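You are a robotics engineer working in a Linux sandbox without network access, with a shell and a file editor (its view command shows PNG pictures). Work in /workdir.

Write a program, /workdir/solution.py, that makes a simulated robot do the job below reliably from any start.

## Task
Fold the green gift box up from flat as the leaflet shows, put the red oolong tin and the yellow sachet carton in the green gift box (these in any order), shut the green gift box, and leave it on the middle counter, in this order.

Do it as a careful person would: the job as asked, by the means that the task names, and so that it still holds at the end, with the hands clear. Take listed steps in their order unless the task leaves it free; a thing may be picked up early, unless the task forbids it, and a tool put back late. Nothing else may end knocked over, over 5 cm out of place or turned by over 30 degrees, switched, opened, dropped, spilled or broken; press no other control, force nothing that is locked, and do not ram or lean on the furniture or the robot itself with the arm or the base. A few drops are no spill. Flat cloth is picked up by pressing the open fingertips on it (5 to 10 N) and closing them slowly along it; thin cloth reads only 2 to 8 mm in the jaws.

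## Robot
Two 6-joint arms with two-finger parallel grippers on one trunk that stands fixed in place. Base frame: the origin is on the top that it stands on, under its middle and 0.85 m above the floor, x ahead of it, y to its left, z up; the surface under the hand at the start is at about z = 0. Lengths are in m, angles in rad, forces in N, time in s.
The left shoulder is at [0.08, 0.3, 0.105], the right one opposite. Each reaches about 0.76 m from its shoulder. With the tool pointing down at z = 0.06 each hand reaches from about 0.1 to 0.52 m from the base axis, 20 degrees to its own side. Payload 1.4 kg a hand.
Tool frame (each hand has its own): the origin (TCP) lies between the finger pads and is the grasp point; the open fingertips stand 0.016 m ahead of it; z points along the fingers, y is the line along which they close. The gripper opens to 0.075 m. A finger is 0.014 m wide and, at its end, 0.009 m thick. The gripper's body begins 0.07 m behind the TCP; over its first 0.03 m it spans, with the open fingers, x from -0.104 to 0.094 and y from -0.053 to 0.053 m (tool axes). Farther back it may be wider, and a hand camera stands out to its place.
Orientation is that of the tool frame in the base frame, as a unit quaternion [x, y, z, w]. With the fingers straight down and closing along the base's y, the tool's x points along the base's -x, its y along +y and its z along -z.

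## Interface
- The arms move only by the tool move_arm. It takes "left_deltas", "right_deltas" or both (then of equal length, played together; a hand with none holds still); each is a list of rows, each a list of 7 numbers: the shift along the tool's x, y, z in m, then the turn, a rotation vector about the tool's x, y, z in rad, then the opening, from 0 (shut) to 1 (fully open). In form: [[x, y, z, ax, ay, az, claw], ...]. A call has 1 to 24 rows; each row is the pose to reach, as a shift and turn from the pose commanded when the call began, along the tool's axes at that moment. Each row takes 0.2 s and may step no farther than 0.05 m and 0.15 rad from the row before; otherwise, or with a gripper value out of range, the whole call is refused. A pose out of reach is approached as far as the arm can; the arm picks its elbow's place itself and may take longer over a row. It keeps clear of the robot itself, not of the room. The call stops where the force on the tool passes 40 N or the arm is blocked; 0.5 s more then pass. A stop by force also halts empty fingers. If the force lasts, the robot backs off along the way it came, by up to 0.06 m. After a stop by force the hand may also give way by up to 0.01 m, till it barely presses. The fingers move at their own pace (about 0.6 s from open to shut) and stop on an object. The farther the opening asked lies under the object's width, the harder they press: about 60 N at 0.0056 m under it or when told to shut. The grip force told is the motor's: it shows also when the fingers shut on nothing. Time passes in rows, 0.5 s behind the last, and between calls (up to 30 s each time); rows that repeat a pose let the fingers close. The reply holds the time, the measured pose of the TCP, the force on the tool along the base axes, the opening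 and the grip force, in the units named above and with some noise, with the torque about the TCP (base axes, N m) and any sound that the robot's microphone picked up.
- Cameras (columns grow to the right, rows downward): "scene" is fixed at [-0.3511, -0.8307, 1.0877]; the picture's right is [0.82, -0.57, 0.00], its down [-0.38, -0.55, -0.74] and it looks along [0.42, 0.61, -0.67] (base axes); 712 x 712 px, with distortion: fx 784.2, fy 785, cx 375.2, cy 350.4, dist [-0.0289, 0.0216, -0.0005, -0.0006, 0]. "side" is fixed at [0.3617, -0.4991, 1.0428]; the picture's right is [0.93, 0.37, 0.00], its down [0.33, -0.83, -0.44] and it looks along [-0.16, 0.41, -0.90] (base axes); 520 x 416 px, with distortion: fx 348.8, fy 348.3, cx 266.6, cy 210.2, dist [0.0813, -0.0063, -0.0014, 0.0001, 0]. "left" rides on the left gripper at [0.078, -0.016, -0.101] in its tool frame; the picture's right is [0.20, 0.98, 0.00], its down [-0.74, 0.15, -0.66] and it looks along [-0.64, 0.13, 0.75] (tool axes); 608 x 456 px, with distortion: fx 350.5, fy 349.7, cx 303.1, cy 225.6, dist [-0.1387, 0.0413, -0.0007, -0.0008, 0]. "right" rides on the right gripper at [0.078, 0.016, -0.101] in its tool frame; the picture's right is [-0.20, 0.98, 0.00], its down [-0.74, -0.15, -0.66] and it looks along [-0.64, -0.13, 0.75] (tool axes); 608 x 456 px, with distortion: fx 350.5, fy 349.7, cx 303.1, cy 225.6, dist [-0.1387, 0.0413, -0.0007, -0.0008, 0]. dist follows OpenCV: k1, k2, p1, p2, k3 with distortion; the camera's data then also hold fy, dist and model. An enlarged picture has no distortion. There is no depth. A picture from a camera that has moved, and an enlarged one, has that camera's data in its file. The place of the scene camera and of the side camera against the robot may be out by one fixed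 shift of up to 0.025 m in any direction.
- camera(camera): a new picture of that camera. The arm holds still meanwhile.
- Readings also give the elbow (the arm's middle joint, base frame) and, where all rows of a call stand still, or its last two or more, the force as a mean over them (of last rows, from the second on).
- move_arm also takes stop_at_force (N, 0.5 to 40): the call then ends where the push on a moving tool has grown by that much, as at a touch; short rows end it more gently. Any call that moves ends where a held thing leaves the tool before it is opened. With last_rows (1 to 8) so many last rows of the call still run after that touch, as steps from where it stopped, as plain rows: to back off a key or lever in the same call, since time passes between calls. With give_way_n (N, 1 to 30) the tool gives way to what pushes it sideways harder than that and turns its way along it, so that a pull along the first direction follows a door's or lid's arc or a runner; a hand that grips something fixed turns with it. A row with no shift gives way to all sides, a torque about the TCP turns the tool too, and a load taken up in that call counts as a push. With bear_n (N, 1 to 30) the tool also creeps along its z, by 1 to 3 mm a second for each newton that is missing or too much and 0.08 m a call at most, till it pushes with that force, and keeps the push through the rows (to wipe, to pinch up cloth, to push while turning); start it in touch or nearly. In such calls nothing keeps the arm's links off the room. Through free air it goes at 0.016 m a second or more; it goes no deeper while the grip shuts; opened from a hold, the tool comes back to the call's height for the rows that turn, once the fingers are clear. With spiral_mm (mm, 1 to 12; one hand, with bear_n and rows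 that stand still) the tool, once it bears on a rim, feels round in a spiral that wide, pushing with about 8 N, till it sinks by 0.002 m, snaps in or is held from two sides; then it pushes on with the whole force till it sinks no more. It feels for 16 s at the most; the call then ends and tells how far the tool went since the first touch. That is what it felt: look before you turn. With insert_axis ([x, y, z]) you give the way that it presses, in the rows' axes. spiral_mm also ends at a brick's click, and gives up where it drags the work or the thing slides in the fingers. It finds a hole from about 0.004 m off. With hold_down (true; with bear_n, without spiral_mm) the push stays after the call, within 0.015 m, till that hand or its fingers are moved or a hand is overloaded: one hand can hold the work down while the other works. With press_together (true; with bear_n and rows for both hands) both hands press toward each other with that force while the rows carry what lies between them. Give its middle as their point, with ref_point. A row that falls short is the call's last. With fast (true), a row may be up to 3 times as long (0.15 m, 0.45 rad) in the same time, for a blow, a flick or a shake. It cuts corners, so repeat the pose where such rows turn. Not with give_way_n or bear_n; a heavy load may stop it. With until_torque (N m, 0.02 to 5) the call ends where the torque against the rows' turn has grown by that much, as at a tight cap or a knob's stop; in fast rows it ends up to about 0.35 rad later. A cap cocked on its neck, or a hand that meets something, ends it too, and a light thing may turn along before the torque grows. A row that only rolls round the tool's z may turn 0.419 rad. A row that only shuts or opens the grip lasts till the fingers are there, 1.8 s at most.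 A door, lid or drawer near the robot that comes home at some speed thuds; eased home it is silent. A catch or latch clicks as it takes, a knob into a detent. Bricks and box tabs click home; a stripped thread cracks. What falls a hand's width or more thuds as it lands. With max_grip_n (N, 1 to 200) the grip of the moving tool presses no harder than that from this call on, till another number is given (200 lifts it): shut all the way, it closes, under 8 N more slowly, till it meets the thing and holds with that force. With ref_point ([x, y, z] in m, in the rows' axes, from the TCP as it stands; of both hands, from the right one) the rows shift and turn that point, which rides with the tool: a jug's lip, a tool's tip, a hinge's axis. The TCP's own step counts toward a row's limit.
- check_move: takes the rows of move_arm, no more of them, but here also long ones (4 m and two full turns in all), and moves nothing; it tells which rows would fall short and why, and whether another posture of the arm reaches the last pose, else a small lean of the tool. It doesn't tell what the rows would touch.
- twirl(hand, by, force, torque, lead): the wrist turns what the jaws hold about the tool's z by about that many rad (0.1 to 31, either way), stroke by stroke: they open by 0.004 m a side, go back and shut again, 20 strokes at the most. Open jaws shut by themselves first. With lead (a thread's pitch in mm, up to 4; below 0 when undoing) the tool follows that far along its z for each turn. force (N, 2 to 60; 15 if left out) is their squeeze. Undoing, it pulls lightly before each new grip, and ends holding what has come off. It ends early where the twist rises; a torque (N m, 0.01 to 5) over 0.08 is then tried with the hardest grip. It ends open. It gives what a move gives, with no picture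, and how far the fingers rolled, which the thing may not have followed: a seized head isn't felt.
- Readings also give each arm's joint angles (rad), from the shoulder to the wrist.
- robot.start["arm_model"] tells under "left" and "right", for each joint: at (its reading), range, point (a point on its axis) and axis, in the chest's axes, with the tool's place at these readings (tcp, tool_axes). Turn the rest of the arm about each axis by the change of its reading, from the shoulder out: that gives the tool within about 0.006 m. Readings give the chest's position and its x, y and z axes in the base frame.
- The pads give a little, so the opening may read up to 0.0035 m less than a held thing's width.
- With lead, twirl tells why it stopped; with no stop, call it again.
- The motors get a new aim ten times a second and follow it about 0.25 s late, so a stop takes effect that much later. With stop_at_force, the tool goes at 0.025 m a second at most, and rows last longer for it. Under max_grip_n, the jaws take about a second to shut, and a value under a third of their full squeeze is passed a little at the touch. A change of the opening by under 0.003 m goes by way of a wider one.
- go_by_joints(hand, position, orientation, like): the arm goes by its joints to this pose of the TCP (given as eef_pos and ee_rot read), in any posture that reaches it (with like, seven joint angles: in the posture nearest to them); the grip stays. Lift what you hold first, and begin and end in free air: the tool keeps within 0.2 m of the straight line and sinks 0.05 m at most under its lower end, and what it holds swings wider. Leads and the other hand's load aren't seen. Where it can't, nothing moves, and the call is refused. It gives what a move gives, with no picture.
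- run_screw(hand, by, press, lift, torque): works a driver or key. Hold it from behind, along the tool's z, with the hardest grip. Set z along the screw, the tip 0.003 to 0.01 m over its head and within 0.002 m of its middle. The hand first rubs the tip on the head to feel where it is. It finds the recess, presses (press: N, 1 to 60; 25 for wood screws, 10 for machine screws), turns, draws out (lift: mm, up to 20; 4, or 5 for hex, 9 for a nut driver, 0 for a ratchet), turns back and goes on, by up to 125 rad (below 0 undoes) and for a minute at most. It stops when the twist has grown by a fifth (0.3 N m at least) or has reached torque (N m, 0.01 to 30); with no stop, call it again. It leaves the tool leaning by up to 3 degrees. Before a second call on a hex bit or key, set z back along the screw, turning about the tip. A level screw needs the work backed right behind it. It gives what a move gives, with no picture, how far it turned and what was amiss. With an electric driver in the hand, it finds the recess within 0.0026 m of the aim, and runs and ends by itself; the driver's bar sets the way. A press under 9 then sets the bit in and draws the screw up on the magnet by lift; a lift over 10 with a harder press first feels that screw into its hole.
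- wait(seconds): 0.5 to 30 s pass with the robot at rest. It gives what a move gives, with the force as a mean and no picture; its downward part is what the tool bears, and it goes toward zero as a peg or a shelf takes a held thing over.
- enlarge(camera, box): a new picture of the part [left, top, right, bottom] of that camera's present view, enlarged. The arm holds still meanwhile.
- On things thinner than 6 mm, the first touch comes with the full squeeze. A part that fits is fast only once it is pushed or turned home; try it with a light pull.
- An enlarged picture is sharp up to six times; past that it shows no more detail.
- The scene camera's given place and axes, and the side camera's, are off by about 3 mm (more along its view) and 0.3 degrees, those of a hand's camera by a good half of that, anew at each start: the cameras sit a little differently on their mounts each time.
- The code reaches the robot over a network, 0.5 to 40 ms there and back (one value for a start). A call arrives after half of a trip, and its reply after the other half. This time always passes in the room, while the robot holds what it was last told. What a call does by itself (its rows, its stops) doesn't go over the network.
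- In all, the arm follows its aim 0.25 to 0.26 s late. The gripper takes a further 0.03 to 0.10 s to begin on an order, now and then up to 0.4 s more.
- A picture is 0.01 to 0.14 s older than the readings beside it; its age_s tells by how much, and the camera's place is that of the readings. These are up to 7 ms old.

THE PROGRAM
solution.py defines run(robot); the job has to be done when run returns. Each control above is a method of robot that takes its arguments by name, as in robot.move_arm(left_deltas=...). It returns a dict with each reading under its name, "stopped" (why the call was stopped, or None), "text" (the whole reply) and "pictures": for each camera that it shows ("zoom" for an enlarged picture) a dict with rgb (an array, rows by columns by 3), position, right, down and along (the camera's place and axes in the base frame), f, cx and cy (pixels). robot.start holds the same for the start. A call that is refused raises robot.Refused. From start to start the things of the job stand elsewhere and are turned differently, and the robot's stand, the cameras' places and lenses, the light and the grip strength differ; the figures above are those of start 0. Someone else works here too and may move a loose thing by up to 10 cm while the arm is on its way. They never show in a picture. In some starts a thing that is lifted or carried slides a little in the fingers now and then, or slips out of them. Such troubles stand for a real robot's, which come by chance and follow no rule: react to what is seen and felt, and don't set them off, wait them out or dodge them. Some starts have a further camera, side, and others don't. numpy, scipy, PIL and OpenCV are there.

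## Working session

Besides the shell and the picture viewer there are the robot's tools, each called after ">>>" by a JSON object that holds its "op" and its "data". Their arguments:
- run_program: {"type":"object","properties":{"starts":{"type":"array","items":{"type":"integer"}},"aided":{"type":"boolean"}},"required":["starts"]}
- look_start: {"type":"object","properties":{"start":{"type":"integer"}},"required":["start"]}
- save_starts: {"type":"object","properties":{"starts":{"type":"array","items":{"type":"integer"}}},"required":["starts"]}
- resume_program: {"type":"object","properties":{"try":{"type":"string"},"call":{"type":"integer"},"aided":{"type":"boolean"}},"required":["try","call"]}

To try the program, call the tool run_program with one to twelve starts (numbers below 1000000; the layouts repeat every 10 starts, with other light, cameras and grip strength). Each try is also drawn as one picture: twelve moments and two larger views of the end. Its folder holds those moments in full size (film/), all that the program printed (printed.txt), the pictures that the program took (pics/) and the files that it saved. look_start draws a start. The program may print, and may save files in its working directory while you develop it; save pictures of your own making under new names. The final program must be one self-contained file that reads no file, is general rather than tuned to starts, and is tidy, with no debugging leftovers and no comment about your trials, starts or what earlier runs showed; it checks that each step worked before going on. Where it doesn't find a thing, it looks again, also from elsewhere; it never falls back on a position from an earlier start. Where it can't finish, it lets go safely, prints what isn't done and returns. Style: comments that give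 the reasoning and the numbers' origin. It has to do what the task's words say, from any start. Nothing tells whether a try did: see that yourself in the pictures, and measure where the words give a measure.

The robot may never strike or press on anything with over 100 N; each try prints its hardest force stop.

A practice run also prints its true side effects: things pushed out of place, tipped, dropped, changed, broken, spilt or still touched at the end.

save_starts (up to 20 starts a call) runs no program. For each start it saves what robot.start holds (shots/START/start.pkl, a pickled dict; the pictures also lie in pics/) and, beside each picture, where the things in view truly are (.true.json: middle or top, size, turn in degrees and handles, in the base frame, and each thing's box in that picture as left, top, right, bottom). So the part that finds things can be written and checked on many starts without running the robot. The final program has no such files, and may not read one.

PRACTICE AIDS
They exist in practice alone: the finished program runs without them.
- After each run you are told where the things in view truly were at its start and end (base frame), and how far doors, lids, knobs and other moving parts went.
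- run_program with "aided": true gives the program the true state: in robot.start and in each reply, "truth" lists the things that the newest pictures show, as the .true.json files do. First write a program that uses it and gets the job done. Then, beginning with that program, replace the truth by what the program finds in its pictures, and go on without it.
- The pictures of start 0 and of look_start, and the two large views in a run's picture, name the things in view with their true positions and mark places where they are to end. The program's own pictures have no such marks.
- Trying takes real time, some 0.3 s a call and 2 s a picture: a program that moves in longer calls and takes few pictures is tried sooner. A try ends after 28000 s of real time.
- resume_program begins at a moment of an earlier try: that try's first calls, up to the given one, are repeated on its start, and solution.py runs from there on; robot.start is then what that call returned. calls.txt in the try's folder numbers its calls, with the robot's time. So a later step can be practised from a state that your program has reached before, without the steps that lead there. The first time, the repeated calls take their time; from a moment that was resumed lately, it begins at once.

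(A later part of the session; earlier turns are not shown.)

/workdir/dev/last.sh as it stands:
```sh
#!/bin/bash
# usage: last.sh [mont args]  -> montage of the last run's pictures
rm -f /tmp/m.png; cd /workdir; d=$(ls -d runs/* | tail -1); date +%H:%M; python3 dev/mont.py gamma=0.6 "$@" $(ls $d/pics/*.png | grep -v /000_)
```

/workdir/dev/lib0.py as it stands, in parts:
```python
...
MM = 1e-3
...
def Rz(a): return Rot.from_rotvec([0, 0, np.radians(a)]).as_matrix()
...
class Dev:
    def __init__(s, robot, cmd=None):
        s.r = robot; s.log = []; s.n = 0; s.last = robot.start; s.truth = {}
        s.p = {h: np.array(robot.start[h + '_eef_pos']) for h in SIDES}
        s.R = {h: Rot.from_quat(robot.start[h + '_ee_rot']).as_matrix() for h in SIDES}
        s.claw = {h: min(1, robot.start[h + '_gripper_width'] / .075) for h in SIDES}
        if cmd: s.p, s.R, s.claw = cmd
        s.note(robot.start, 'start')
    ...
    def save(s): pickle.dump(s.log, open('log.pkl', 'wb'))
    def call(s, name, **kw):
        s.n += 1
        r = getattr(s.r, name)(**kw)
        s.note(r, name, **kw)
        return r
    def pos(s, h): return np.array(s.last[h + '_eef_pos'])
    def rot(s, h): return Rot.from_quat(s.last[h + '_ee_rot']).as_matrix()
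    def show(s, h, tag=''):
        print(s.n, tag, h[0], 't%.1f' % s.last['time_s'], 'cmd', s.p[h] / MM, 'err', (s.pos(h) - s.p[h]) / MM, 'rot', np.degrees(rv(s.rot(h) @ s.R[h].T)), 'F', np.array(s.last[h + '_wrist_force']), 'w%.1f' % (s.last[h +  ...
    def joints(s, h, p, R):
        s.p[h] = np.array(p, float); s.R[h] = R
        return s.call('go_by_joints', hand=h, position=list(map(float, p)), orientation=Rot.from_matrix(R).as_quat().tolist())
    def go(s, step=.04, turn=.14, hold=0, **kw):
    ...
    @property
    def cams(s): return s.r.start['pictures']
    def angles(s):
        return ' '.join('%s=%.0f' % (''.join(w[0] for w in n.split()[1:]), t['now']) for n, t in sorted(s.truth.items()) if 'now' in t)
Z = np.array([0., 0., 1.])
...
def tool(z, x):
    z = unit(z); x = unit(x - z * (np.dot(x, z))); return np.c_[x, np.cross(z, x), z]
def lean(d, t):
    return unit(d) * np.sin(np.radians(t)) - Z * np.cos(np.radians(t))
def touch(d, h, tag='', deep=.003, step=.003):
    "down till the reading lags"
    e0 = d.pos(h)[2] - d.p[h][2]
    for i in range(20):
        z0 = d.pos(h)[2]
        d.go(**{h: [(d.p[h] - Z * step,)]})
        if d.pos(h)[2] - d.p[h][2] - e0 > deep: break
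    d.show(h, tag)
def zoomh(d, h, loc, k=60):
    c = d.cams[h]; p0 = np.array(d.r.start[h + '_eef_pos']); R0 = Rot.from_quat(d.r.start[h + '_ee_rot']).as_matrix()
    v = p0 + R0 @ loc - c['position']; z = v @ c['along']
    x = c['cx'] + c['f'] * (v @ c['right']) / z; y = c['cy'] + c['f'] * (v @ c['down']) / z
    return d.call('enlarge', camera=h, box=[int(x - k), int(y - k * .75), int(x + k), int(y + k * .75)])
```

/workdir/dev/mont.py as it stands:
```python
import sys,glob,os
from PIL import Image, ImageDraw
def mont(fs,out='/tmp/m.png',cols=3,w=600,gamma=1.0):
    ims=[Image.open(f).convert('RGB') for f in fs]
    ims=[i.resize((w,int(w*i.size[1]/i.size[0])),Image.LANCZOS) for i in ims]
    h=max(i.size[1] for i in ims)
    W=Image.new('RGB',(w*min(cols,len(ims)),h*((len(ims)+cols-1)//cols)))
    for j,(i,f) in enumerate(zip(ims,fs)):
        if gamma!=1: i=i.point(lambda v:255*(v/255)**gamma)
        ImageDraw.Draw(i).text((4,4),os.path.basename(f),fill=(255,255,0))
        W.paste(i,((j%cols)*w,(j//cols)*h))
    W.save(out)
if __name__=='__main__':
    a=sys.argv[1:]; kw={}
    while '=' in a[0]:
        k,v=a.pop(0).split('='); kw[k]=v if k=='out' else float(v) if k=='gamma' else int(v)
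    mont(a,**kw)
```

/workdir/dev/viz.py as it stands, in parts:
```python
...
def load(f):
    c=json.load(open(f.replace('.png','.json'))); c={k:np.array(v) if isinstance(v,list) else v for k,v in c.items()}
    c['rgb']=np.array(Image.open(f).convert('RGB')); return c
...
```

>>> {"op": "run_program", "data": {"starts": [1], "aided": true}}

```text
start 1: the program ran to its end; ended at 27 s after 37 calls; force stops 0; side effects: gift box is still touched; picture: runs/008_start1/film.png
truly, at the start (base frame, m): green gift box middle [0.147, 0.045, 0.002], turned -122.0 degrees; red oolong tin middle [0.187, 0.395, 0.009], turned -172.0 degrees; green gift box inside top [0.15, 0.043, 0.003], turned -122.0 degrees; yellow sachet carton middle [0.318, -0.242, 0.009], turned 147.0 degrees; middle counter top [0.23, 0.02, 0.0], turned -90.0 degrees; green gift box tuck flap middle [0.349, -0.082, 0.002], turned to -0.0 degrees (shut 90.0, open 0.0); green gift box right lid wing middle [0.234, -0.121, 0.002], turned to 0.0 degrees (shut 90.0, open 0.0); green gift box left inner wall middle [0.243, 0.198, 0.002], turned to -0.0 degrees (shut 90.0, open 0.0); green gift box lid middle [0.285, -0.042, 0.002], turned to -0.0 degrees (shut 90.0, open 0.0); green gift box left wall top middle [0.226, 0.17, 0.002], turned to -0.0 degrees (shut 90.0, open 0.0); green gift box left front ear middle [0.133, 0.175, 0.002], turned to -0.0 degrees (shut 90.0, open 0.0); green gift box left outer wall middle [0.208, 0.141, 0.002], turned to -0.0 degrees (shut 90.0, open 0.0); green gift box right back ear middle [0.161, -0.085, 0.002], turned to 0.0 degrees (shut 90.0, open 0.0); green gift box left lid wing middle [0.335, 0.038, 0.002], turned to 0.0 degrees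 (shut 90.0, open 0.0); green gift box back wall middle [0.217, 0.001, 0.002], turned to -0.0 degrees (shut 90.0, open 0.0); green gift box left back ear middle [0.27, 0.089, 0.002], turned to 0.0 degrees (shut 90.0, open 0.0)
truly, at the end (base frame, m): green gift box middle [0.147, 0.045, 0.002], turned -122.0 degrees; red oolong tin middle [0.187, 0.395, 0.009], turned -172.0 degrees; green gift box inside top [0.15, 0.043, 0.003], turned -122.0 degrees; yellow sachet carton middle [0.318, -0.242, 0.009], turned 147.0 degrees; middle counter top [0.23, 0.02, 0.0], turned -90.0 degrees; green gift box back wall middle [0.217, 0.001, 0.002], turned to 0.0 degrees (shut 90.0, open 0.0); green gift box left wall top middle [0.226, 0.17, 0.002], turned to -0.0 degrees (shut 90.0, open 0.0); green gift box right outer wall middle [0.086, -0.052, 0.002], turned to 0.0 degrees (shut 90.0, open 0.0); green gift box left outer wall middle [0.208, 0.141, 0.002], turned to 0.0 degrees (shut 90.0, open 0.0); green gift box left inner wall middle [0.243, 0.198, 0.002], turned to -0.0 degrees (shut 90.0, open 0.0); green gift box right back ear middle [0.161, -0.085, 0.002], turned to 0.0 degrees (shut 90.0, open 0.0); green gift box front wall middle [0.078, 0.088, 0.002], turned to 0.0 degrees (shut 90.0, open 0.0); green gift box left back ear middle [0.27, 0.089, 0.002], turned to 0.0 degrees (shut 90.0, open 0.0); green gift box right wall top middle [0.068, -0.08, 0.002], turned to -0.0 degrees (shut 90.0, open 0.0); green gift box right front ear middle [0.024, 0.001, 0.002], turned to 0.0 degrees (shut 90.0, open 0.0); green gift box left front ear middle [0.133, 0.175, 0.002], turned to 0.0 degrees (shut 90.0, open 0.0)
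truly, parts that move: green gift box tuck flap turns from 90 (shut) to 0 (open) degrees: -0 at the start, -0 to -0 on the way, -0 at the end; green gift box right lid wing turns from 90 (shut) to 0 (open) degrees: 0 at the start, 0 to 0 on the way, 0 at the end; green gift box left inner wall turns from 90 (shut) to 0 (open) degrees: -0 at the start, -0 to -0 on the way, -0 at the end; green gift box lid turns from 90 (shut) to 0 (open) degrees: -0 at the start, -0 to -0 on the way, -0 at the end; green gift box left wall top turns from 90 (shut) to 0 (open) degrees: -0 at the start, -0 to -0 on the way, -0 at the end; green gift box left front ear turns from 90 (shut) to 0 (open) degrees: -0 at the start, -0 to -0 on the way, 0 at the end; green gift box left outer wall turns from 90 (shut) to 0 (open) degrees: -0 at the start, -0 to -0 on the way, 0 at the end; green gift box right back ear turns from 90 (shut) to 0 (open) degrees: 0 at the start, 0 to 0 on the way, 0 at the end
91.3  19.6] err [-0.   1.7  4.2] rot [ 0.6  0.1 -0.2] F [ 0.9 -0.7 16. ] w74.5 
tip z 0.5025409656609254
16 218 l t13.7 cmd [265.8 187.9  24.6] err [1.5 3.7 0. ] rot [ 0.8 -0.1 -0.5] F [2.2 1.8 2.6] w75.0 
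bw=0 fw=0 lbe=0 lfe=0 liw=-0 llw=0 low=0 lwt=-0 l=-0 rbe=0 riw=-0 rlw=0 row=0 rwt=-0 tf=-0 [0.147, 0.045, 0.002]
18 214 l t14.7 cmd [263.7 184.5  24.6] err [ 2.1  4.9 -0.3] rot [ 1.3 -0.6 -0.8] F [1.4 1.8 0.9] w75.0 
bw=0 fw=0 lbe=0 lfe=0 liw=-0 llw=0 low=0 lwt=-0 l=-0 rbe=0 riw=-0 rlw=0 row=0 rwt=-0 tf=-0 [0.147, 0.045, 0.002]
20 210 l t15.7 cmd [261.6 181.1  24.6] err [ 3.1  7.3 -1. ] rot [ 2.  -0.9 -1.2] F [5.8 1.6 2.6] w75.0 
bw=0 fw=0 lbe=0 lfe=0 liw=-0 llw=0 low=0 lwt=-0 l=-0 rbe=0 riw=-0 rlw=0 row=0 rwt=-0 tf=-0 [0.147, 0.045, 0.002]
22 206 l t16.7 cmd [259.4 177.7  24.6] err [2.  3.7 0. ] rot [ 1.2 -0.4 -0.7] F [ 4.8 -0.4 -0.5] w75.0 
bw=0 fw=0 lbe=0 lfe=0 liw=-0 llw=0 low=0 lwt=-0 l=-0 rbe=0 riw=-0 rlw=0 row=0 rwt=-0 tf=-0 [0.147, 0.045, 0.002]
24 202 l t17.7 cmd [257.3 174.4  24.6] err [ 3.   6.  -0.3] rot [ 1.7 -0.6 -0.9] F [6.6 1.4 0.6] w75.0 
bw=0 fw=0 lbe=0 lfe=0 liw=-0 llw=0 low=0 lwt=-0 l=-0 rbe=0 riw=-0 rlw=0 row=0 rwt=-0 tf=-0 [0.147, 0.045, 0.002]
26 5 l t18.6 cmd [257.3 174.4  29.1] err [ 2.6  2.7 -1.9] rot [ 0.8 -0.5 -0.6] F [-0.3  1.4 -3. ] w75.0 
bw=0 fw=0 lbe=0 lfe=0 liw=-0 llw=0 low=0 lwt=-0 l=-0 rbe=0 riw=-0 rlw=0 row=0 rwt=-0 tf=-0 [0.147, 0.045, 0.002]
28 10 l t19.6 cmd [257.3 174.4  34.1] err [ 1.8  1.  -1.2] rot [ 0.4 -0.3 -0.5] F [ 0.3  0.6 -3.8] w75.0 
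bw=0 fw=0 lbe=0 lfe=0 liw=-0 llw=0 low=0 lwt=-0 l=-0 rbe=0 riw=-0 rlw=0 row=0 rwt=-0 tf=-0 [0.147, 0.045, 0.002]
30 20 l t21.0 cmd [256.3 172.7  44.1] err [ 2.   0.4 -1.5] rot [ 0.4 -0.4 -0.4] F [ 0.7  0.3 -1.9] w75.0 
bw=0 fw=0 lbe=0 lfe=0 liw=-0 llw=0 low=0 lwt=-0 l=-0 rbe=0 riw=-0 rlw=0 row=0 rwt=-0 tf=-0 [0.147, 0.045, 0.002]
32 30 l t22.4 cmd [253.6 168.4  54.1] err [ 2.   0.7 -1.9] rot [ 0.4 -0.3 -0.5] F [ 1.3  1.2 -3.1] w75.0 
bw=0 fw=0 lbe=0 lfe=0 liw=-0 llw=0 low=0 lwt=-0 l=-0 rbe=0 riw=-0 rlw=0 row=0 rwt=-0 tf=-0 [0.147, 0.045, 0.002]
34 45 l t24.4 cmd [248.3 159.9  69.1] err [ 1.3  1.6 -3.4] rot [ 0.4 -0.3 -0.5] F [ 0.3  0.6 -2.4] w75.0 
bw=0 fw=0 lbe=0 lfe=0 liw=-0 llw=0 low=0 lwt=-0 l=-0 rbe=0 riw=-0 rlw=0 row=0 rwt=-0 tf=-0 [0.147, 0.045, 0.002]
36 60 l t26.6 cmd [240.4 147.2  84.1] err [ 2.4  1.2 -3.1] rot [ 0.3 -0.3 -0.4] F [-0.3  0.3 -3.6] w75.0 
bw=0 fw=0 lbe=0 lfe=0 liw=-0 llw=0 low=0 lwt=-0 l=-0 rbe=0 riw=-0 rlw=0 row=0 rwt=-0 tf=-0 [0.147, 0.045, 0.002]
```

```bash
cd /workdir; dev/last.sh cols=4 w=450; head -6 runs/008*/printed.txt
```

```text
08:54
2  r t2.8 cmd [131.1  19.6  27. ] err [-2.7 -6.5  3.1] rot [-1.   0.7  0. ] F [-1.4 -0.7  2.3] w0.1 
5 hold r t5.0 cmd [131.1  19.6  18. ] err [-1.5 -1.4  5.9] rot [0.2 0.4 0. ] F [ 1.   4.7 14.6] w0.1 
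7  l t7.3 cmd [267.9 191.3  33.6] err [-4.4  3.5  1.9] rot [ 0.8  1.  -0.2] F [-0.8 -1.   3.1] w74.9 
14 table l t12.5 cmd [267.9 191.3  19.6] err [-0.   1.7  4.2] rot [ 0.6  0.1 -0.2] F [ 0.9 -0.7 16. ] w74.5 
tip z 0.5025409656609254
16 218 l t13.7 cmd [265.8 187.9  24.6] err [1.5 3.7 0. ] rot [ 0.8 -0.1 -0.5] F [2.2 1.8 2.6] w75.0 
```

View /tmp/m.png

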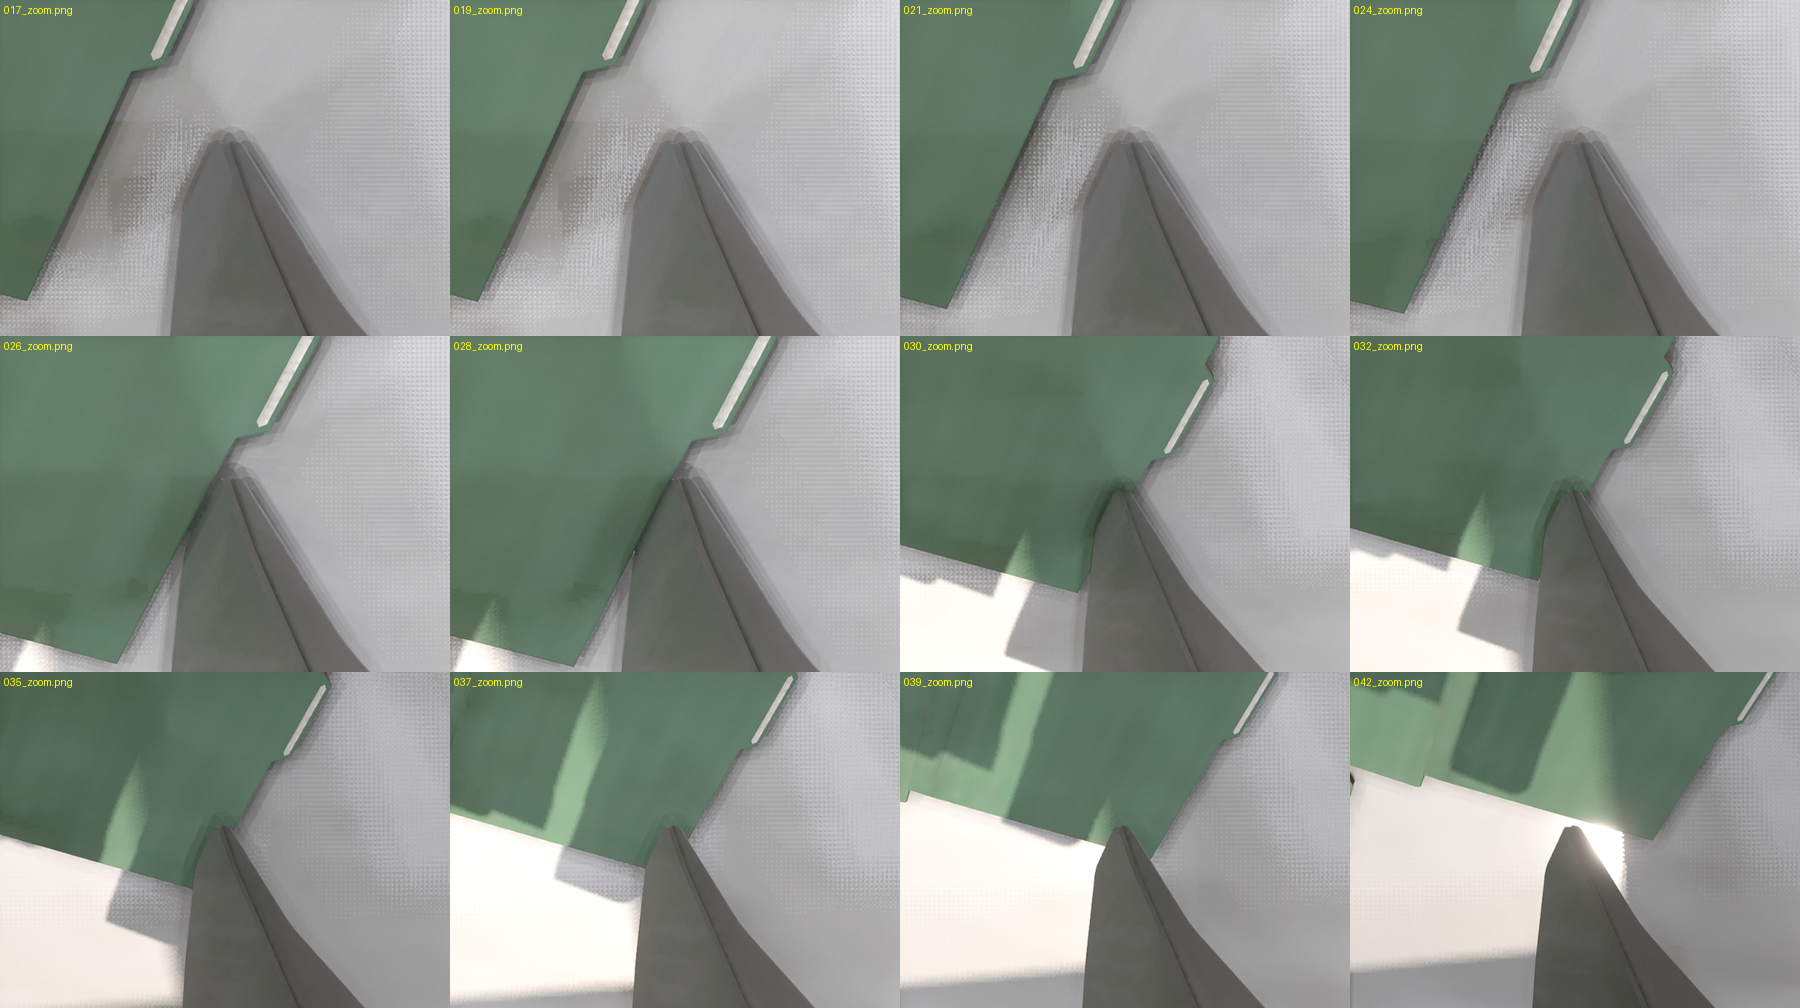

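```bash
cd /workdir/dev; cat >> lib0.py <<'E'
def resume(robot, name, n):
    import glob
    log = pickle.load(open(glob.glob('/workdir/runs/%s*/log.pkl' % name)[0], 'rb'))
    e = [e for e in log if e['n'] == n][-1]
    d = Dev.__new__(Dev); d.r = robot; d.n = n; d.log = [x for x in log if x['n'] <= n]; d.truth = {}
    d.p, d.R, d.claw = pickle.loads(pickle.dumps(e['cmd']))
    for x in d.log:
        if 'left_eef_pos' in x: d.last = x
        for t in x.get('truth', []) or []: d.truth[t['name'].replace('green gift box', 'B')] = t
    d.s0 = pickle.load(open('/workdir/shots/%s/start.pkl' % glob.glob('/workdir/runs/%s*' % name)[0].split('start')[-1].split('_')[0], 'rb'))
    return d
E
sed -i "s/def cams(s): return s.r.start\['pictures'\]/def cams(s): return s.s0['pictures']/; s/s.r = robot; s.log = \[\]/s.s0 = robot.start; s.r = robot; s.log = []/; s/d.r.start\[h/d.s0[h/g" lib0.py
cat > e3.py <<'E'
def run(robot):
    d = resume(robot, '008', 24)
    try:
        b = d.truth['B']; a = b['yaw'] + 90; B = Rz(a); o = np.array(b['centre']); o[2] = 0
        W = lambda u, v, z=0: o + B @ np.array([u, v, z]) * MM
        U, V = B[:, 0], B[:, 1]
        R = tool(lean(-V, 12), -U); tip = np.array([0, -np.sign(R[2, 1]) * .038, .016])
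        P = lambda *x: (W(*x) - R @ tip, R, 1)
        z = .5
        for dz, v in ((0, 197), (0, 192), (5, 192), (10, 192), (20, 190), (30, 185), (45, 175), (60, 160)):
            d.go(left=[P(25, v, z + dz)], step=.003); d.show('left', dz); zoomh(d, 'left', tip, 100); print(d.angles(), d.truth['B']['centre'])
    finally:
        d.save()
E
cat lib0.py kin.py e3.py > ../solution.py
```

```text
(no output)
```

>>> {"op": "resume_program", "data": {"try": "008_start1", "call": 24, "aided": true}}

```text
start 1: the program ran to its end; ended at 29 s after 16 calls; force stops 0; side effects: gift box is still touched; picture: runs/009_start1/film.png
truly, at the start (base frame, m): green gift box middle [0.147, 0.045, 0.002], turned -122.0 degrees; red oolong tin middle [0.187, 0.395, 0.009], turned -172.0 degrees; green gift box inside top [0.15, 0.043, 0.003], turned -122.0 degrees; yellow sachet carton middle [0.318, -0.242, 0.009], turned 147.0 degrees; middle counter top [0.23, 0.02, 0.0], turned -90.0 degrees; green gift box tuck flap middle [0.349, -0.082, 0.002], turned to -0.0 degrees (shut 90.0, open 0.0); green gift box right lid wing middle [0.234, -0.121, 0.002], turned to 0.0 degrees (shut 90.0, open 0.0); green gift box left inner wall middle [0.243, 0.198, 0.002], turned to -0.0 degrees (shut 90.0, open 0.0); green gift box lid middle [0.285, -0.042, 0.002], turned to -0.0 degrees (shut 90.0, open 0.0); green gift box left wall top middle [0.226, 0.17, 0.002], turned to -0.0 degrees (shut 90.0, open 0.0); green gift box left front ear middle [0.133, 0.175, 0.002], turned to -0.0 degrees (shut 90.0, open 0.0); green gift box left outer wall middle [0.208, 0.141, 0.002], turned to -0.0 degrees (shut 90.0, open 0.0); green gift box right back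 ear middle [0.161, -0.085, 0.002], turned to 0.0 degrees (shut 90.0, open 0.0); green gift box left lid wing middle [0.335, 0.038, 0.002], turned to 0.0 degrees (shut 90.0, open 0.0); green gift box back wall middle [0.217, 0.001, 0.002], turned to -0.0 degrees (shut 90.0, open 0.0); green gift box left back ear middle [0.27, 0.089, 0.002], turned to 0.0 degrees (shut 90.0, open 0.0)
truly, at the end (base frame, m): green gift box middle [0.147, 0.044, 0.002], turned -122.0 degrees; red oolong tin middle [0.187, 0.395, 0.009], turned -172.0 degrees; green gift box inside top [0.15, 0.042, 0.003], turned -122.0 degrees; yellow sachet carton middle [0.318, -0.242, 0.009], turned 147.0 degrees; middle counter top [0.23, 0.02, 0.0], turned -90.0 degrees; green gift box back wall middle [0.216, 0.0, 0.002], turned to 0.0 degrees (shut 90.0, open 0.0); green gift box left outer wall middle [0.208, 0.141, 0.002], turned to 0.1 degrees (shut 90.0, open 0.0); green gift box left wall top middle [0.226, 0.169, 0.002], turned to 0.1 degrees (shut 90.0, open 0.0); green gift box right outer wall middle [0.086, -0.052, 0.002], turned to 0.0 degrees (shut 90.0, open 0.0); green gift box left inner wall middle [0.243, 0.197, 0.002], turned to 0.0 degrees (shut 90.0, open 0.0); green gift box right back ear middle [0.16, -0.086, 0.002], turned to 0.0 degrees (shut 90.0, open 0.0); green gift box left back ear middle [0.27, 0.088, 0.002], turned to 0.0 degrees (shut 90.0, open 0.0); green gift box front wall middle [0.078, 0.088, 0.002], turned to 0.1 degrees (shut 90.0, open 0.0); green gift box right wall top middle [0.068, -0.081, 0.002], turned to -0.0 degrees (shut 90.0, open 0.0); green gift box right front ear middle [0.024, 0.0, 0.002], turned to 0.0 degrees (shut 90.0, open 0.0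); green gift box left front ear middle [0.133, 0.174, 0.002], turned to 0.0 degrees (shut 90.0, open 0.0)
truly, parts that move: green gift box tuck flap turns from 90 (shut) to 0 (open) degrees: -0 at the start, -0 to -0 on the way, -0 at the end; green gift box right lid wing turns from 90 (shut) to 0 (open) degrees: 0 at the start, 0 to 0 on the way, 0 at the end; green gift box left inner wall turns from 90 (shut) to 0 (open) degrees: -0 at the start, -0 to -0 on the way, 0 at the end; green gift box lid turns from 90 (shut) to 0 (open) degrees: -0 at the start, -0 to -0 on the way, -0 at the end; green gift box left wall top turns from 90 (shut) to 0 (open) degrees: -0 at the start, -0 to 0.1 on the way, 0.1 at the end; green gift box left front ear turns from 90 (shut) to 0 (open) degrees: -0 at the start, -0 to -0 on the way, 0 at the end; green gift box left outer wall turns from 90 (shut) to 0 (open) degrees: -0 at the start, -0 to 0.7 on the way, 0.1 at the end; green gift box right back ear turns from 90 (shut) to 0 (open) degrees: 0 at the start, 0 to 0 on the way, 0 at the end
25 0 l t18.6 cmd [254.7 170.1  24.1] err [ 4.7  9.9 -0.5] rot [ 2.6 -1.4 -1.5] F [6.  2.9 0.2] w74.9 
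bw=0 fw=0 lbe=0 lfe=0 liw=-0 llw=0 low=0 lwt=-0 l=-0 rbe=0 riw=-0 rlw=0 row=0 rwt=-0 tf=-0 [0.147, 0.045, 0.002]
27 0 l t19.5 cmd [252.  165.9  24.1] err [ 6.6 13.  -1.5] rot [ 3.4 -1.9 -1.8] F [ 7.7  3.9 -0.3] w74.9 
bw=0 fw=0 lbe=0 lfe=0 liw=0 llw=0 low=-0 lwt=0 l=-0 rbe=0 riw=-0 rlw=0 row=0 rwt=-0 tf=-0 [0.147, 0.044, 0.002]
29 5 l t20.6 cmd [252.  165.9  29.1] err [ 8.2 11.9 -3.7] rot [ 3.3 -2.3 -1.7] F [ 2.9  4.8 -3.5] w74.9 
bw=0 fw=0 lbe=0 lfe=0 liw=0 llw=0 low=1 lwt=0 l=-0 rbe=0 riw=-0 rlw=0 row=0 rwt=-0 tf=-0 [0.147, 0.044, 0.002]
31 10 l t21.6 cmd [252.  165.9  34.1] err [ 2.   0.8 -2.2] rot [ 0.2 -0.4 -0.4] F [-0.3 -0.3 -4.2] w74.9 
bw=0 fw=0 lbe=0 lfe=0 liw=0 llw=0 low=0 lwt=0 l=-0 rbe=0 riw=-0 rlw=0 row=0 rwt=-0 tf=-0 [0.147, 0.044, 0.002]
33 20 l t22.9 cmd [251.  164.2  44.1] err [ 1.4  1.4 -2.5] rot [ 0.2 -0.3 -0.3] F [ 0.1  0.5 -2.2] w74.9 
bw=0 fw=0 lbe=0 lfe=0 liw=0 llw=0 low=0 lwt=0 l=-0 rbe=0 riw=-0 rlw=0 row=0 rwt=-0 tf=-0 [0.147, 0.044, 0.002]
35 30 l t24.3 cmd [248.3 159.9  54.1] err [ 2.5  0.8 -2.7] rot [ 0.1 -0.4 -0.3] F [ 1.7  0.9 -3.8] w74.9 
bw=0 fw=0 lbe=0 lfe=0 liw=0 llw=0 low=0 lwt=0 l=-0 rbe=0 riw=-0 rlw=0 row=0 rwt=-0 tf=-0 [0.147, 0.044, 0.002]
37 45 l t26.3 cmd [243.  151.5  69.1] err [ 1.4  0.7 -1.8] rot [ 0.2 -0.3 -0.3] F [ 1.8  1.1 -3.4] w74.9 
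bw=0 fw=0 lbe=0 lfe=0 liw=0 llw=0 low=0 lwt=0 l=-0 rbe=0 riw=-0 rlw=0 row=0 rwt=-0 tf=-0 [0.147, 0.044, 0.002]
39 60 l t28.5 cmd [235.1 138.7  84.1] err [ 1.5  1.9 -2.6] rot [ 0.1 -0.3 -0.3] F [ 1.  -0.3 -3.1] w74.9 
bw=0 fw=0 lbe=0 lfe=0 liw=0 llw=0 low=0 lwt=0 l=-0 rbe=0 riw=-0 rlw=0 row=0 rwt=-0 tf=-0 [0.147, 0.044, 0.002]
```

```bash
cd /workdir; dev/last.sh cols=4 w=450; ls runs; tail -3 runs/009*/calls.txt
```

```text
08:56
002_start6
003_start1
004_start1
005_start1
006_start1
007_start1
008_start1
009_start1
38 26.4 s enlarge
39 28.5 s move_arm
40 28.6 s enlarge
```

View /tmp/m.png

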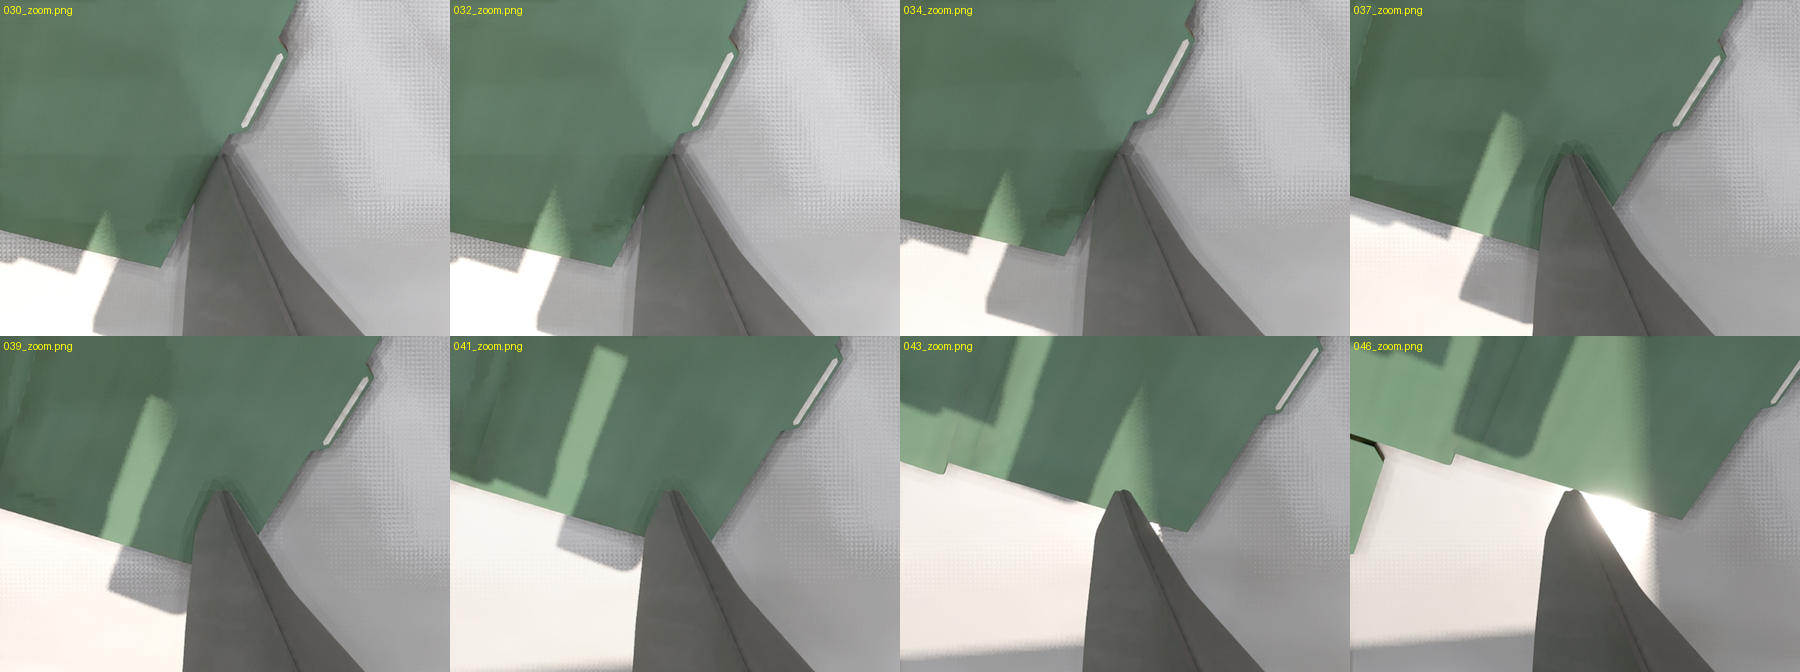

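```bash
cd /workdir/dev; python3 - <<'E'
s=open('lib0.py').read()
s=s.replace("""'%s=%.0f' % (''.join(w[0] for w in n.split()[1:]), t['now']) for n, t in sorted(s.truth.items()) if 'now' in t)""","""'%s=%.1f' % (''.join(w[0] for w in n.split()[1:]), t['now']) for n, t in sorted(s.truth.items()) if abs(t.get('now', 0)) > .25)""")
open('lib0.py','w').write(s)
E
cat > e3.py <<'E'
def run(robot):
    d = resume(robot, '008', 5)
    try:
        d.go(right=[(d.p['right'] - Z * .002,)])
        for k, (tilt, az, pre) in enumerate(((10, 0, 25), (30, 0, 20), (45, .3, 15), (60, .5, 12))):
            b = d.truth['B']; a = b['yaw'] + 90; B = Rz(a); o = np.array(b['centre']); o[2] = 0
            W = lambda u, v, z=0: o + B @ np.array([u, v, z]) * MM
            U, V = B[:, 0], B[:, 1]
            D = -V + az * U
            R = tool(lean(D, tilt), np.cross(D, Z)); tip = np.array([0, -np.sign(R[2, 1]) * .038, .016])
            P = lambda *x: (W(*x) - R @ tip, R, 1)
            if k == 0: d.joints('left', *P(25, 215, 60)[:2])
            d.go(left=[P(25, 213, 20), P(25, 213, 10)], hold=2); touch(d, 'left', 'table', .002, .002)
            z = ((d.pos('left') + d.rot('left') @ tip)[2]) / MM; print('tilt', tilt, 'tip z', z)
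            d.call('camera', camera='left')
            z0 = ((d.p['left'] + R @ tip)[2]) / MM
            d.go(left=[P(25, 209 - pre, z0 + 1)]); d.show('left', 'pre'); zoomh(d, 'left', tip, 70)
            for dz in (2, 5, 12):
                d.go(left=[P(25, 209 - pre, z + dz)], step=.003); d.show('left', dz); zoomh(d, 'left', tip, 70); print(d.angles(), d.truth['B']['centre'])
            d.go(left=[P(25, 225, z + 12)])
    finally:
        d.save()
E
cat lib0.py kin.py e3.py > ../solution.py; cp ../solution.py /tmp/keep.py; sed -i "s/d = resume(robot, .*/d = Dev(robot)/" ../solution.py;  python3 dry.py 1 | grep -E '!!!|Err'; cp /tmp/keep.py ../solution.py
```

```text
(no output)
```

>>> {"op": "resume_program", "data": {"try": "008_start1", "call": 5, "aided": true}}

```text
start 1: the program ran to its end; ended at 51 s after 70 calls; force stops 1, the hardest at 40 N; side effects: gift box is still touched; picture: runs/010_start1/film.png
truly, at the start (base frame, m): green gift box middle [0.147, 0.045, 0.002], turned -122.0 degrees; red oolong tin middle [0.187, 0.395, 0.009], turned -172.0 degrees; green gift box inside top [0.15, 0.043, 0.003], turned -122.0 degrees; yellow sachet carton middle [0.318, -0.242, 0.009], turned 147.0 degrees; middle counter top [0.23, 0.02, 0.0], turned -90.0 degrees; green gift box tuck flap middle [0.349, -0.082, 0.002], turned to -0.0 degrees (shut 90.0, open 0.0); green gift box right lid wing middle [0.234, -0.121, 0.002], turned to 0.0 degrees (shut 90.0, open 0.0); green gift box left inner wall middle [0.243, 0.198, 0.002], turned to -0.0 degrees (shut 90.0, open 0.0); green gift box lid middle [0.285, -0.042, 0.002], turned to -0.0 degrees (shut 90.0, open 0.0); green gift box left wall top middle [0.226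, 0.17, 0.002], turned to -0.0 degrees (shut 90.0, open 0.0); green gift box left front ear middle [0.133, 0.175, 0.002], turned to -0.0 degrees (shut 90.0, open 0.0); green gift box left outer wall middle [0.208, 0.141, 0.002], turned to -0.0 degrees (shut 90.0, open 0.0); green gift box right back ear middle [0.161, -0.085, 0.002], turned to 0.0 degrees (shut 90.0, open 0.0); green gift box left lid wing middle [0.335, 0.038, 0.002], turned to 0.0 degrees (shut 90.0, open 0.0); green gift box back wall middle [0.217, 0.001, 0.002], turned to -0.0 degrees (shut 90.0, open 0.0); green gift box left back ear middle [0.27, 0.089, 0.002], turned to 0.0 degrees (shut 90.0, open 0.0)
truly, at the end (base frame, m): green gift box middle [0.146, 0.041, 0.002], turned -122.0 degrees; red oolong tin middle [0.187, 0.395, 0.009], turned -172.0 degrees; green gift box inside top [0.149, 0.039, 0.003], turned -122.0 degrees; yellow sachet carton middle [0.318, -0.242, 0.009], turned 147.0 degrees; middle counter top [0.23, 0.02, 0.0], turned -90.0 degrees; green gift box back wall middle [0.215, -0.002, 0.002], turned to 0.0 degrees (shut 90.0, open 0.0); green gift box right outer wall middle [0.085, -0.055, 0.002], turned to 0.1 degrees (shut 90.0, open 0.0); green gift box left inner wall middle [0.242, 0.195, 0.002], turned to 0.0 degrees (shut 90.0, open 0.0); green gift box right back ear middle [0.16, -0.088, 0.002], turned to 0.1 degrees (shut 90.0, open 0.0); green gift box front wall middle [0.076, 0.085, 0.002], turned to 0.1 degrees (shut 90.0, open 0.0); green gift box left wall top middle [0.224, 0.167, 0.002], turned to -0.0 degrees (shut 90.0, open 0.0); green gift box right wall top middle [0.067, -0.084, 0.002], turned to -0.0 degrees (shut 90.0, open 0.0); green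 gift box right front ear middle [0.023, -0.003, 0.002], turned to 0.1 degrees (shut 90.0, open 0.0); green gift box left outer wall middle [0.206, 0.138, 0.002], turned to 0.0 degrees (shut 90.0, open 0.0); green gift box left back ear middle [0.268, 0.086, 0.002], turned to 0.0 degrees (shut 90.0, open 0.0); green gift box right inner wall middle [0.05, -0.112, 0.002], turned to -0.0 degrees (shut 90.0, open 0.0)
truly, parts that move: green gift box tuck flap turns from 90 (shut) to 0 (open) degrees: -0 at the start, -0 to -0 on the way, -0 at the end; green gift box right lid wing turns from 90 (shut) to 0 (open) degrees: 0 at the start, 0 to 0 on the way, 0 at the end; green gift box left inner wall turns from 90 (shut) to 0 (open) degrees: -0 at the start, -0 to -0 on the way, 0 at the end; green gift box lid turns from 90 (shut) to 0 (open) degrees: -0 at the start, -0 to -0 on the way, -0 at the end; green gift box left wall top turns from 90 (shut) to 0 (open) degrees: -0 at the start, -0 to -0 on the way, -0 at the end; green gift box left front ear turns from 90 (shut) to 0 (open) degrees: -0 at the start, -0 to -0 on the way, 0 at the end; green gift box left outer wall turns from 90 (shut) to 0 (open) degrees: -0 at the start, -0 to -0 on the way, 0 at the end; green gift box right back ear turns from 90 (shut) to 0 (open) degrees: 0 at the start, 0 to 0.1 on the way, 0.1 at the end
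5 -0.5] rot [ 3.6 -2.3 -1.8] F [-4.5  0.8  1. ] w74.8 stopped in row 1 (right hand): the force on the tool passed its limit at 40 N (the readings are from after the stop); the commanded pose is now the measured one
18 2 l t15.2 cmd [247.3 158.4  25.1] err [10.9 19.3 -2. ] rot [ 3.5 -2.2 -2.3] F [-1.3  0.7 -3.6] w74.9 
 [0.146, 0.041, 0.002]
20 5 l t16.1 cmd [247.3 158.4  28.1] err [10.7 19.2 -2.7] rot [ 3.5 -2.1 -2.4] F [ 0.3  0.3 -3.4] w74.9 
 [0.146, 0.041, 0.002]
22 12 l t17.2 cmd [247.3 158.4  35.1] err [11.1 19.4 -1.7] rot [ 3.5 -2.  -2.3] F [ 0.3 -1.1 -3.6] w74.9 
 [0.146, 0.041, 0.002]
32 table l t25.2 cmd [266.9 187.3  28.9] err [10.8 19.5  5. ] rot [ 3.9 -2.1 -2.2] F [ 1.  -1.2  7.5] w74.8 
tilt 30 tip z 3.0425770210041336
34 pre l t26.0 cmd [254.2 166.9  29.9] err [18.9 35.9  0.6] rot [ 7.6 -5.2 -4.5] F [ 7.6  6.5 14.9] w75.3 
36 2 l t27.2 cmd [254.2 166.9  37.9] err [11.6 20.9 -0.7] rot [ 3.8 -2.9 -3. ] F [-3.2  1.7 -2.2] w75.3 
 [0.146, 0.041, 0.002]
38 5 l t28.0 cmd [254.2 166.9  40.9] err [11.7 19.3 -1.5] rot [ 3.6 -2.7 -2.9] F [-0.4  1.4 -2.1] w75.3 
 [0.146, 0.041, 0.002]
40 12 l t29.2 cmd [254.2 166.9  47.9] err [10.9 19.8 -2. ] rot [ 3.7 -2.6 -2.8] F [ 1.4  1.  -4. ] w75.3 
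 [0.146, 0.041, 0.002]
49 table l t36.1 cmd [276.  193.4  36.2] err [10.9 18.8  5.6] rot [ 3.6 -1.8 -2.7] F [-1.   0.8  7.3] w74.6 
tilt 45 tip z 4.794303622895845
51 pre l t37.0 cmd [265.9 177.3  37.2] err [15.4 31.1  1.8] rot [ 6.5 -3.9 -3.5] F [ 8.4 13.1 22.9] w74.6 
53 2 l t38.1 cmd [265.9 177.3  45. ] err [17.3 30.7 -4.4] rot [ 7.  -4.7 -3.6] F [ 4.6 10.9 10.3] w75.0 
 [0.146, 0.041, 0.002]
55 5 l t38.9 cmd [265.9 177.3  48. ] err [11.8 21.2 -1. ] rot [ 4.3 -2.9 -3.1] F [ 2.8  1.  -0.4] w75.0 
 [0.146, 0.041, 0.002]
57 12 l t40.1 cmd [265.9 177.3  55. ] err [11.  19.  -2.3] rot [ 4.  -2.5 -3. ] F [ 0.8  1.1 -3. ] w75.0 
 [0.146, 0.041, 0.002]
65 table l t46.4 cmd [279.6 203.3  40.9] err [ 9.4 17.7  6.4] rot [ 3.5 -1.4 -2.5] F [-1.5 -0.3  4.7] w74.9 
tilt 60 tip z 6.800837269750823
67 pre l t47.2 cmd [271.1 189.7  41.9] err [11.8 24.5  3.8] rot [ 4.4 -2.9 -2.7] F [ 7.2 18.1 16.8] w74.3 
69 2 l t48.4 cmd [271.1 189.7  49.7] err [11.3 19.4 -0.7] rot [ 3.9 -2.7 -2.9] F [ 1.7  1.2 -0.3] w75.1 
 [0.146, 0.041, 0.002]
71 5 l t49.1 cmd [271.1 189.7  52.7] err [ 9.7 19.1 -0.6] rot [ 3.9 -2.3 -2.9] F [ 1.2  1.6 -2.2] w75.1 
 [0.146, 0.041, 0.002]
73 12 l t50.3 cmd [271.1 189.7  59.7] err [ 9.7 18.4 -1.2] rot [ 3.9 -2.5 -3. ] F [ 0.8  1.7 -2.9] w75.1 
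 [0.146, 0.041, 0.002]
```

```bash
cd /workdir; dev/last.sh cols=5 w=360; head -n 12 runs/010*/printed.txt
```

```text
09:00
14 table l t13.1 cmd [262.7 183.   20.4] err [0.9 1.4 2.5] rot [ 0.3  0.  -0. ] F [3.4 0.  8.9] w74.8 
tilt 10 tip z 0.7135612023086678
16 pre l t14.3 cmd [247.3 158.4  21.4] err [10.7 19.5 -0.5] rot [ 3.6 -2.3 -1.8] F [-4.5  0.8  1. ] w74.8 stopped in row 1 (right hand): the force on the tool passed its limit at 40 N (the readings are from after the stop); the commanded pose is now the measured one
18 2 l t15.2 cmd [247.3 158.4  25.1] err [10.9 19.3 -2. ] rot [ 3.5 -2.2 -2.3] F [-1.3  0.7 -3.6] w74.9 
 [0.146, 0.041, 0.002]
20 5 l t16.1 cmd [247.3 158.4  28.1] err [10.7 19.2 -2.7] rot [ 3.5 -2.1 -2.4] F [ 0.3  0.3 -3.4] w74.9 
 [0.146, 0.041, 0.002]
22 12 l t17.2 cmd [247.3 158.4  35.1] err [11.1 19.4 -1.7] rot [ 3.5 -2.  -2.3] F [ 0.3 -1.1 -3.6] w74.9 
 [0.146, 0.041, 0.002]
32 table l t25.2 cmd [266.9 187.3  28.9] err [10.8 19.5  5. ] rot [ 3.9 -2.1 -2.2] F [ 1.  -1.2  7.5] w74.8 
tilt 30 tip z 3.0425770210041336
34 pre l t26.0 cmd [254.2 166.9  29.9] err [18.9 35.9  0.6] rot [ 7.6 -5.2 -4.5] F [ 7.6  6.5 14.9] w75.3 
```

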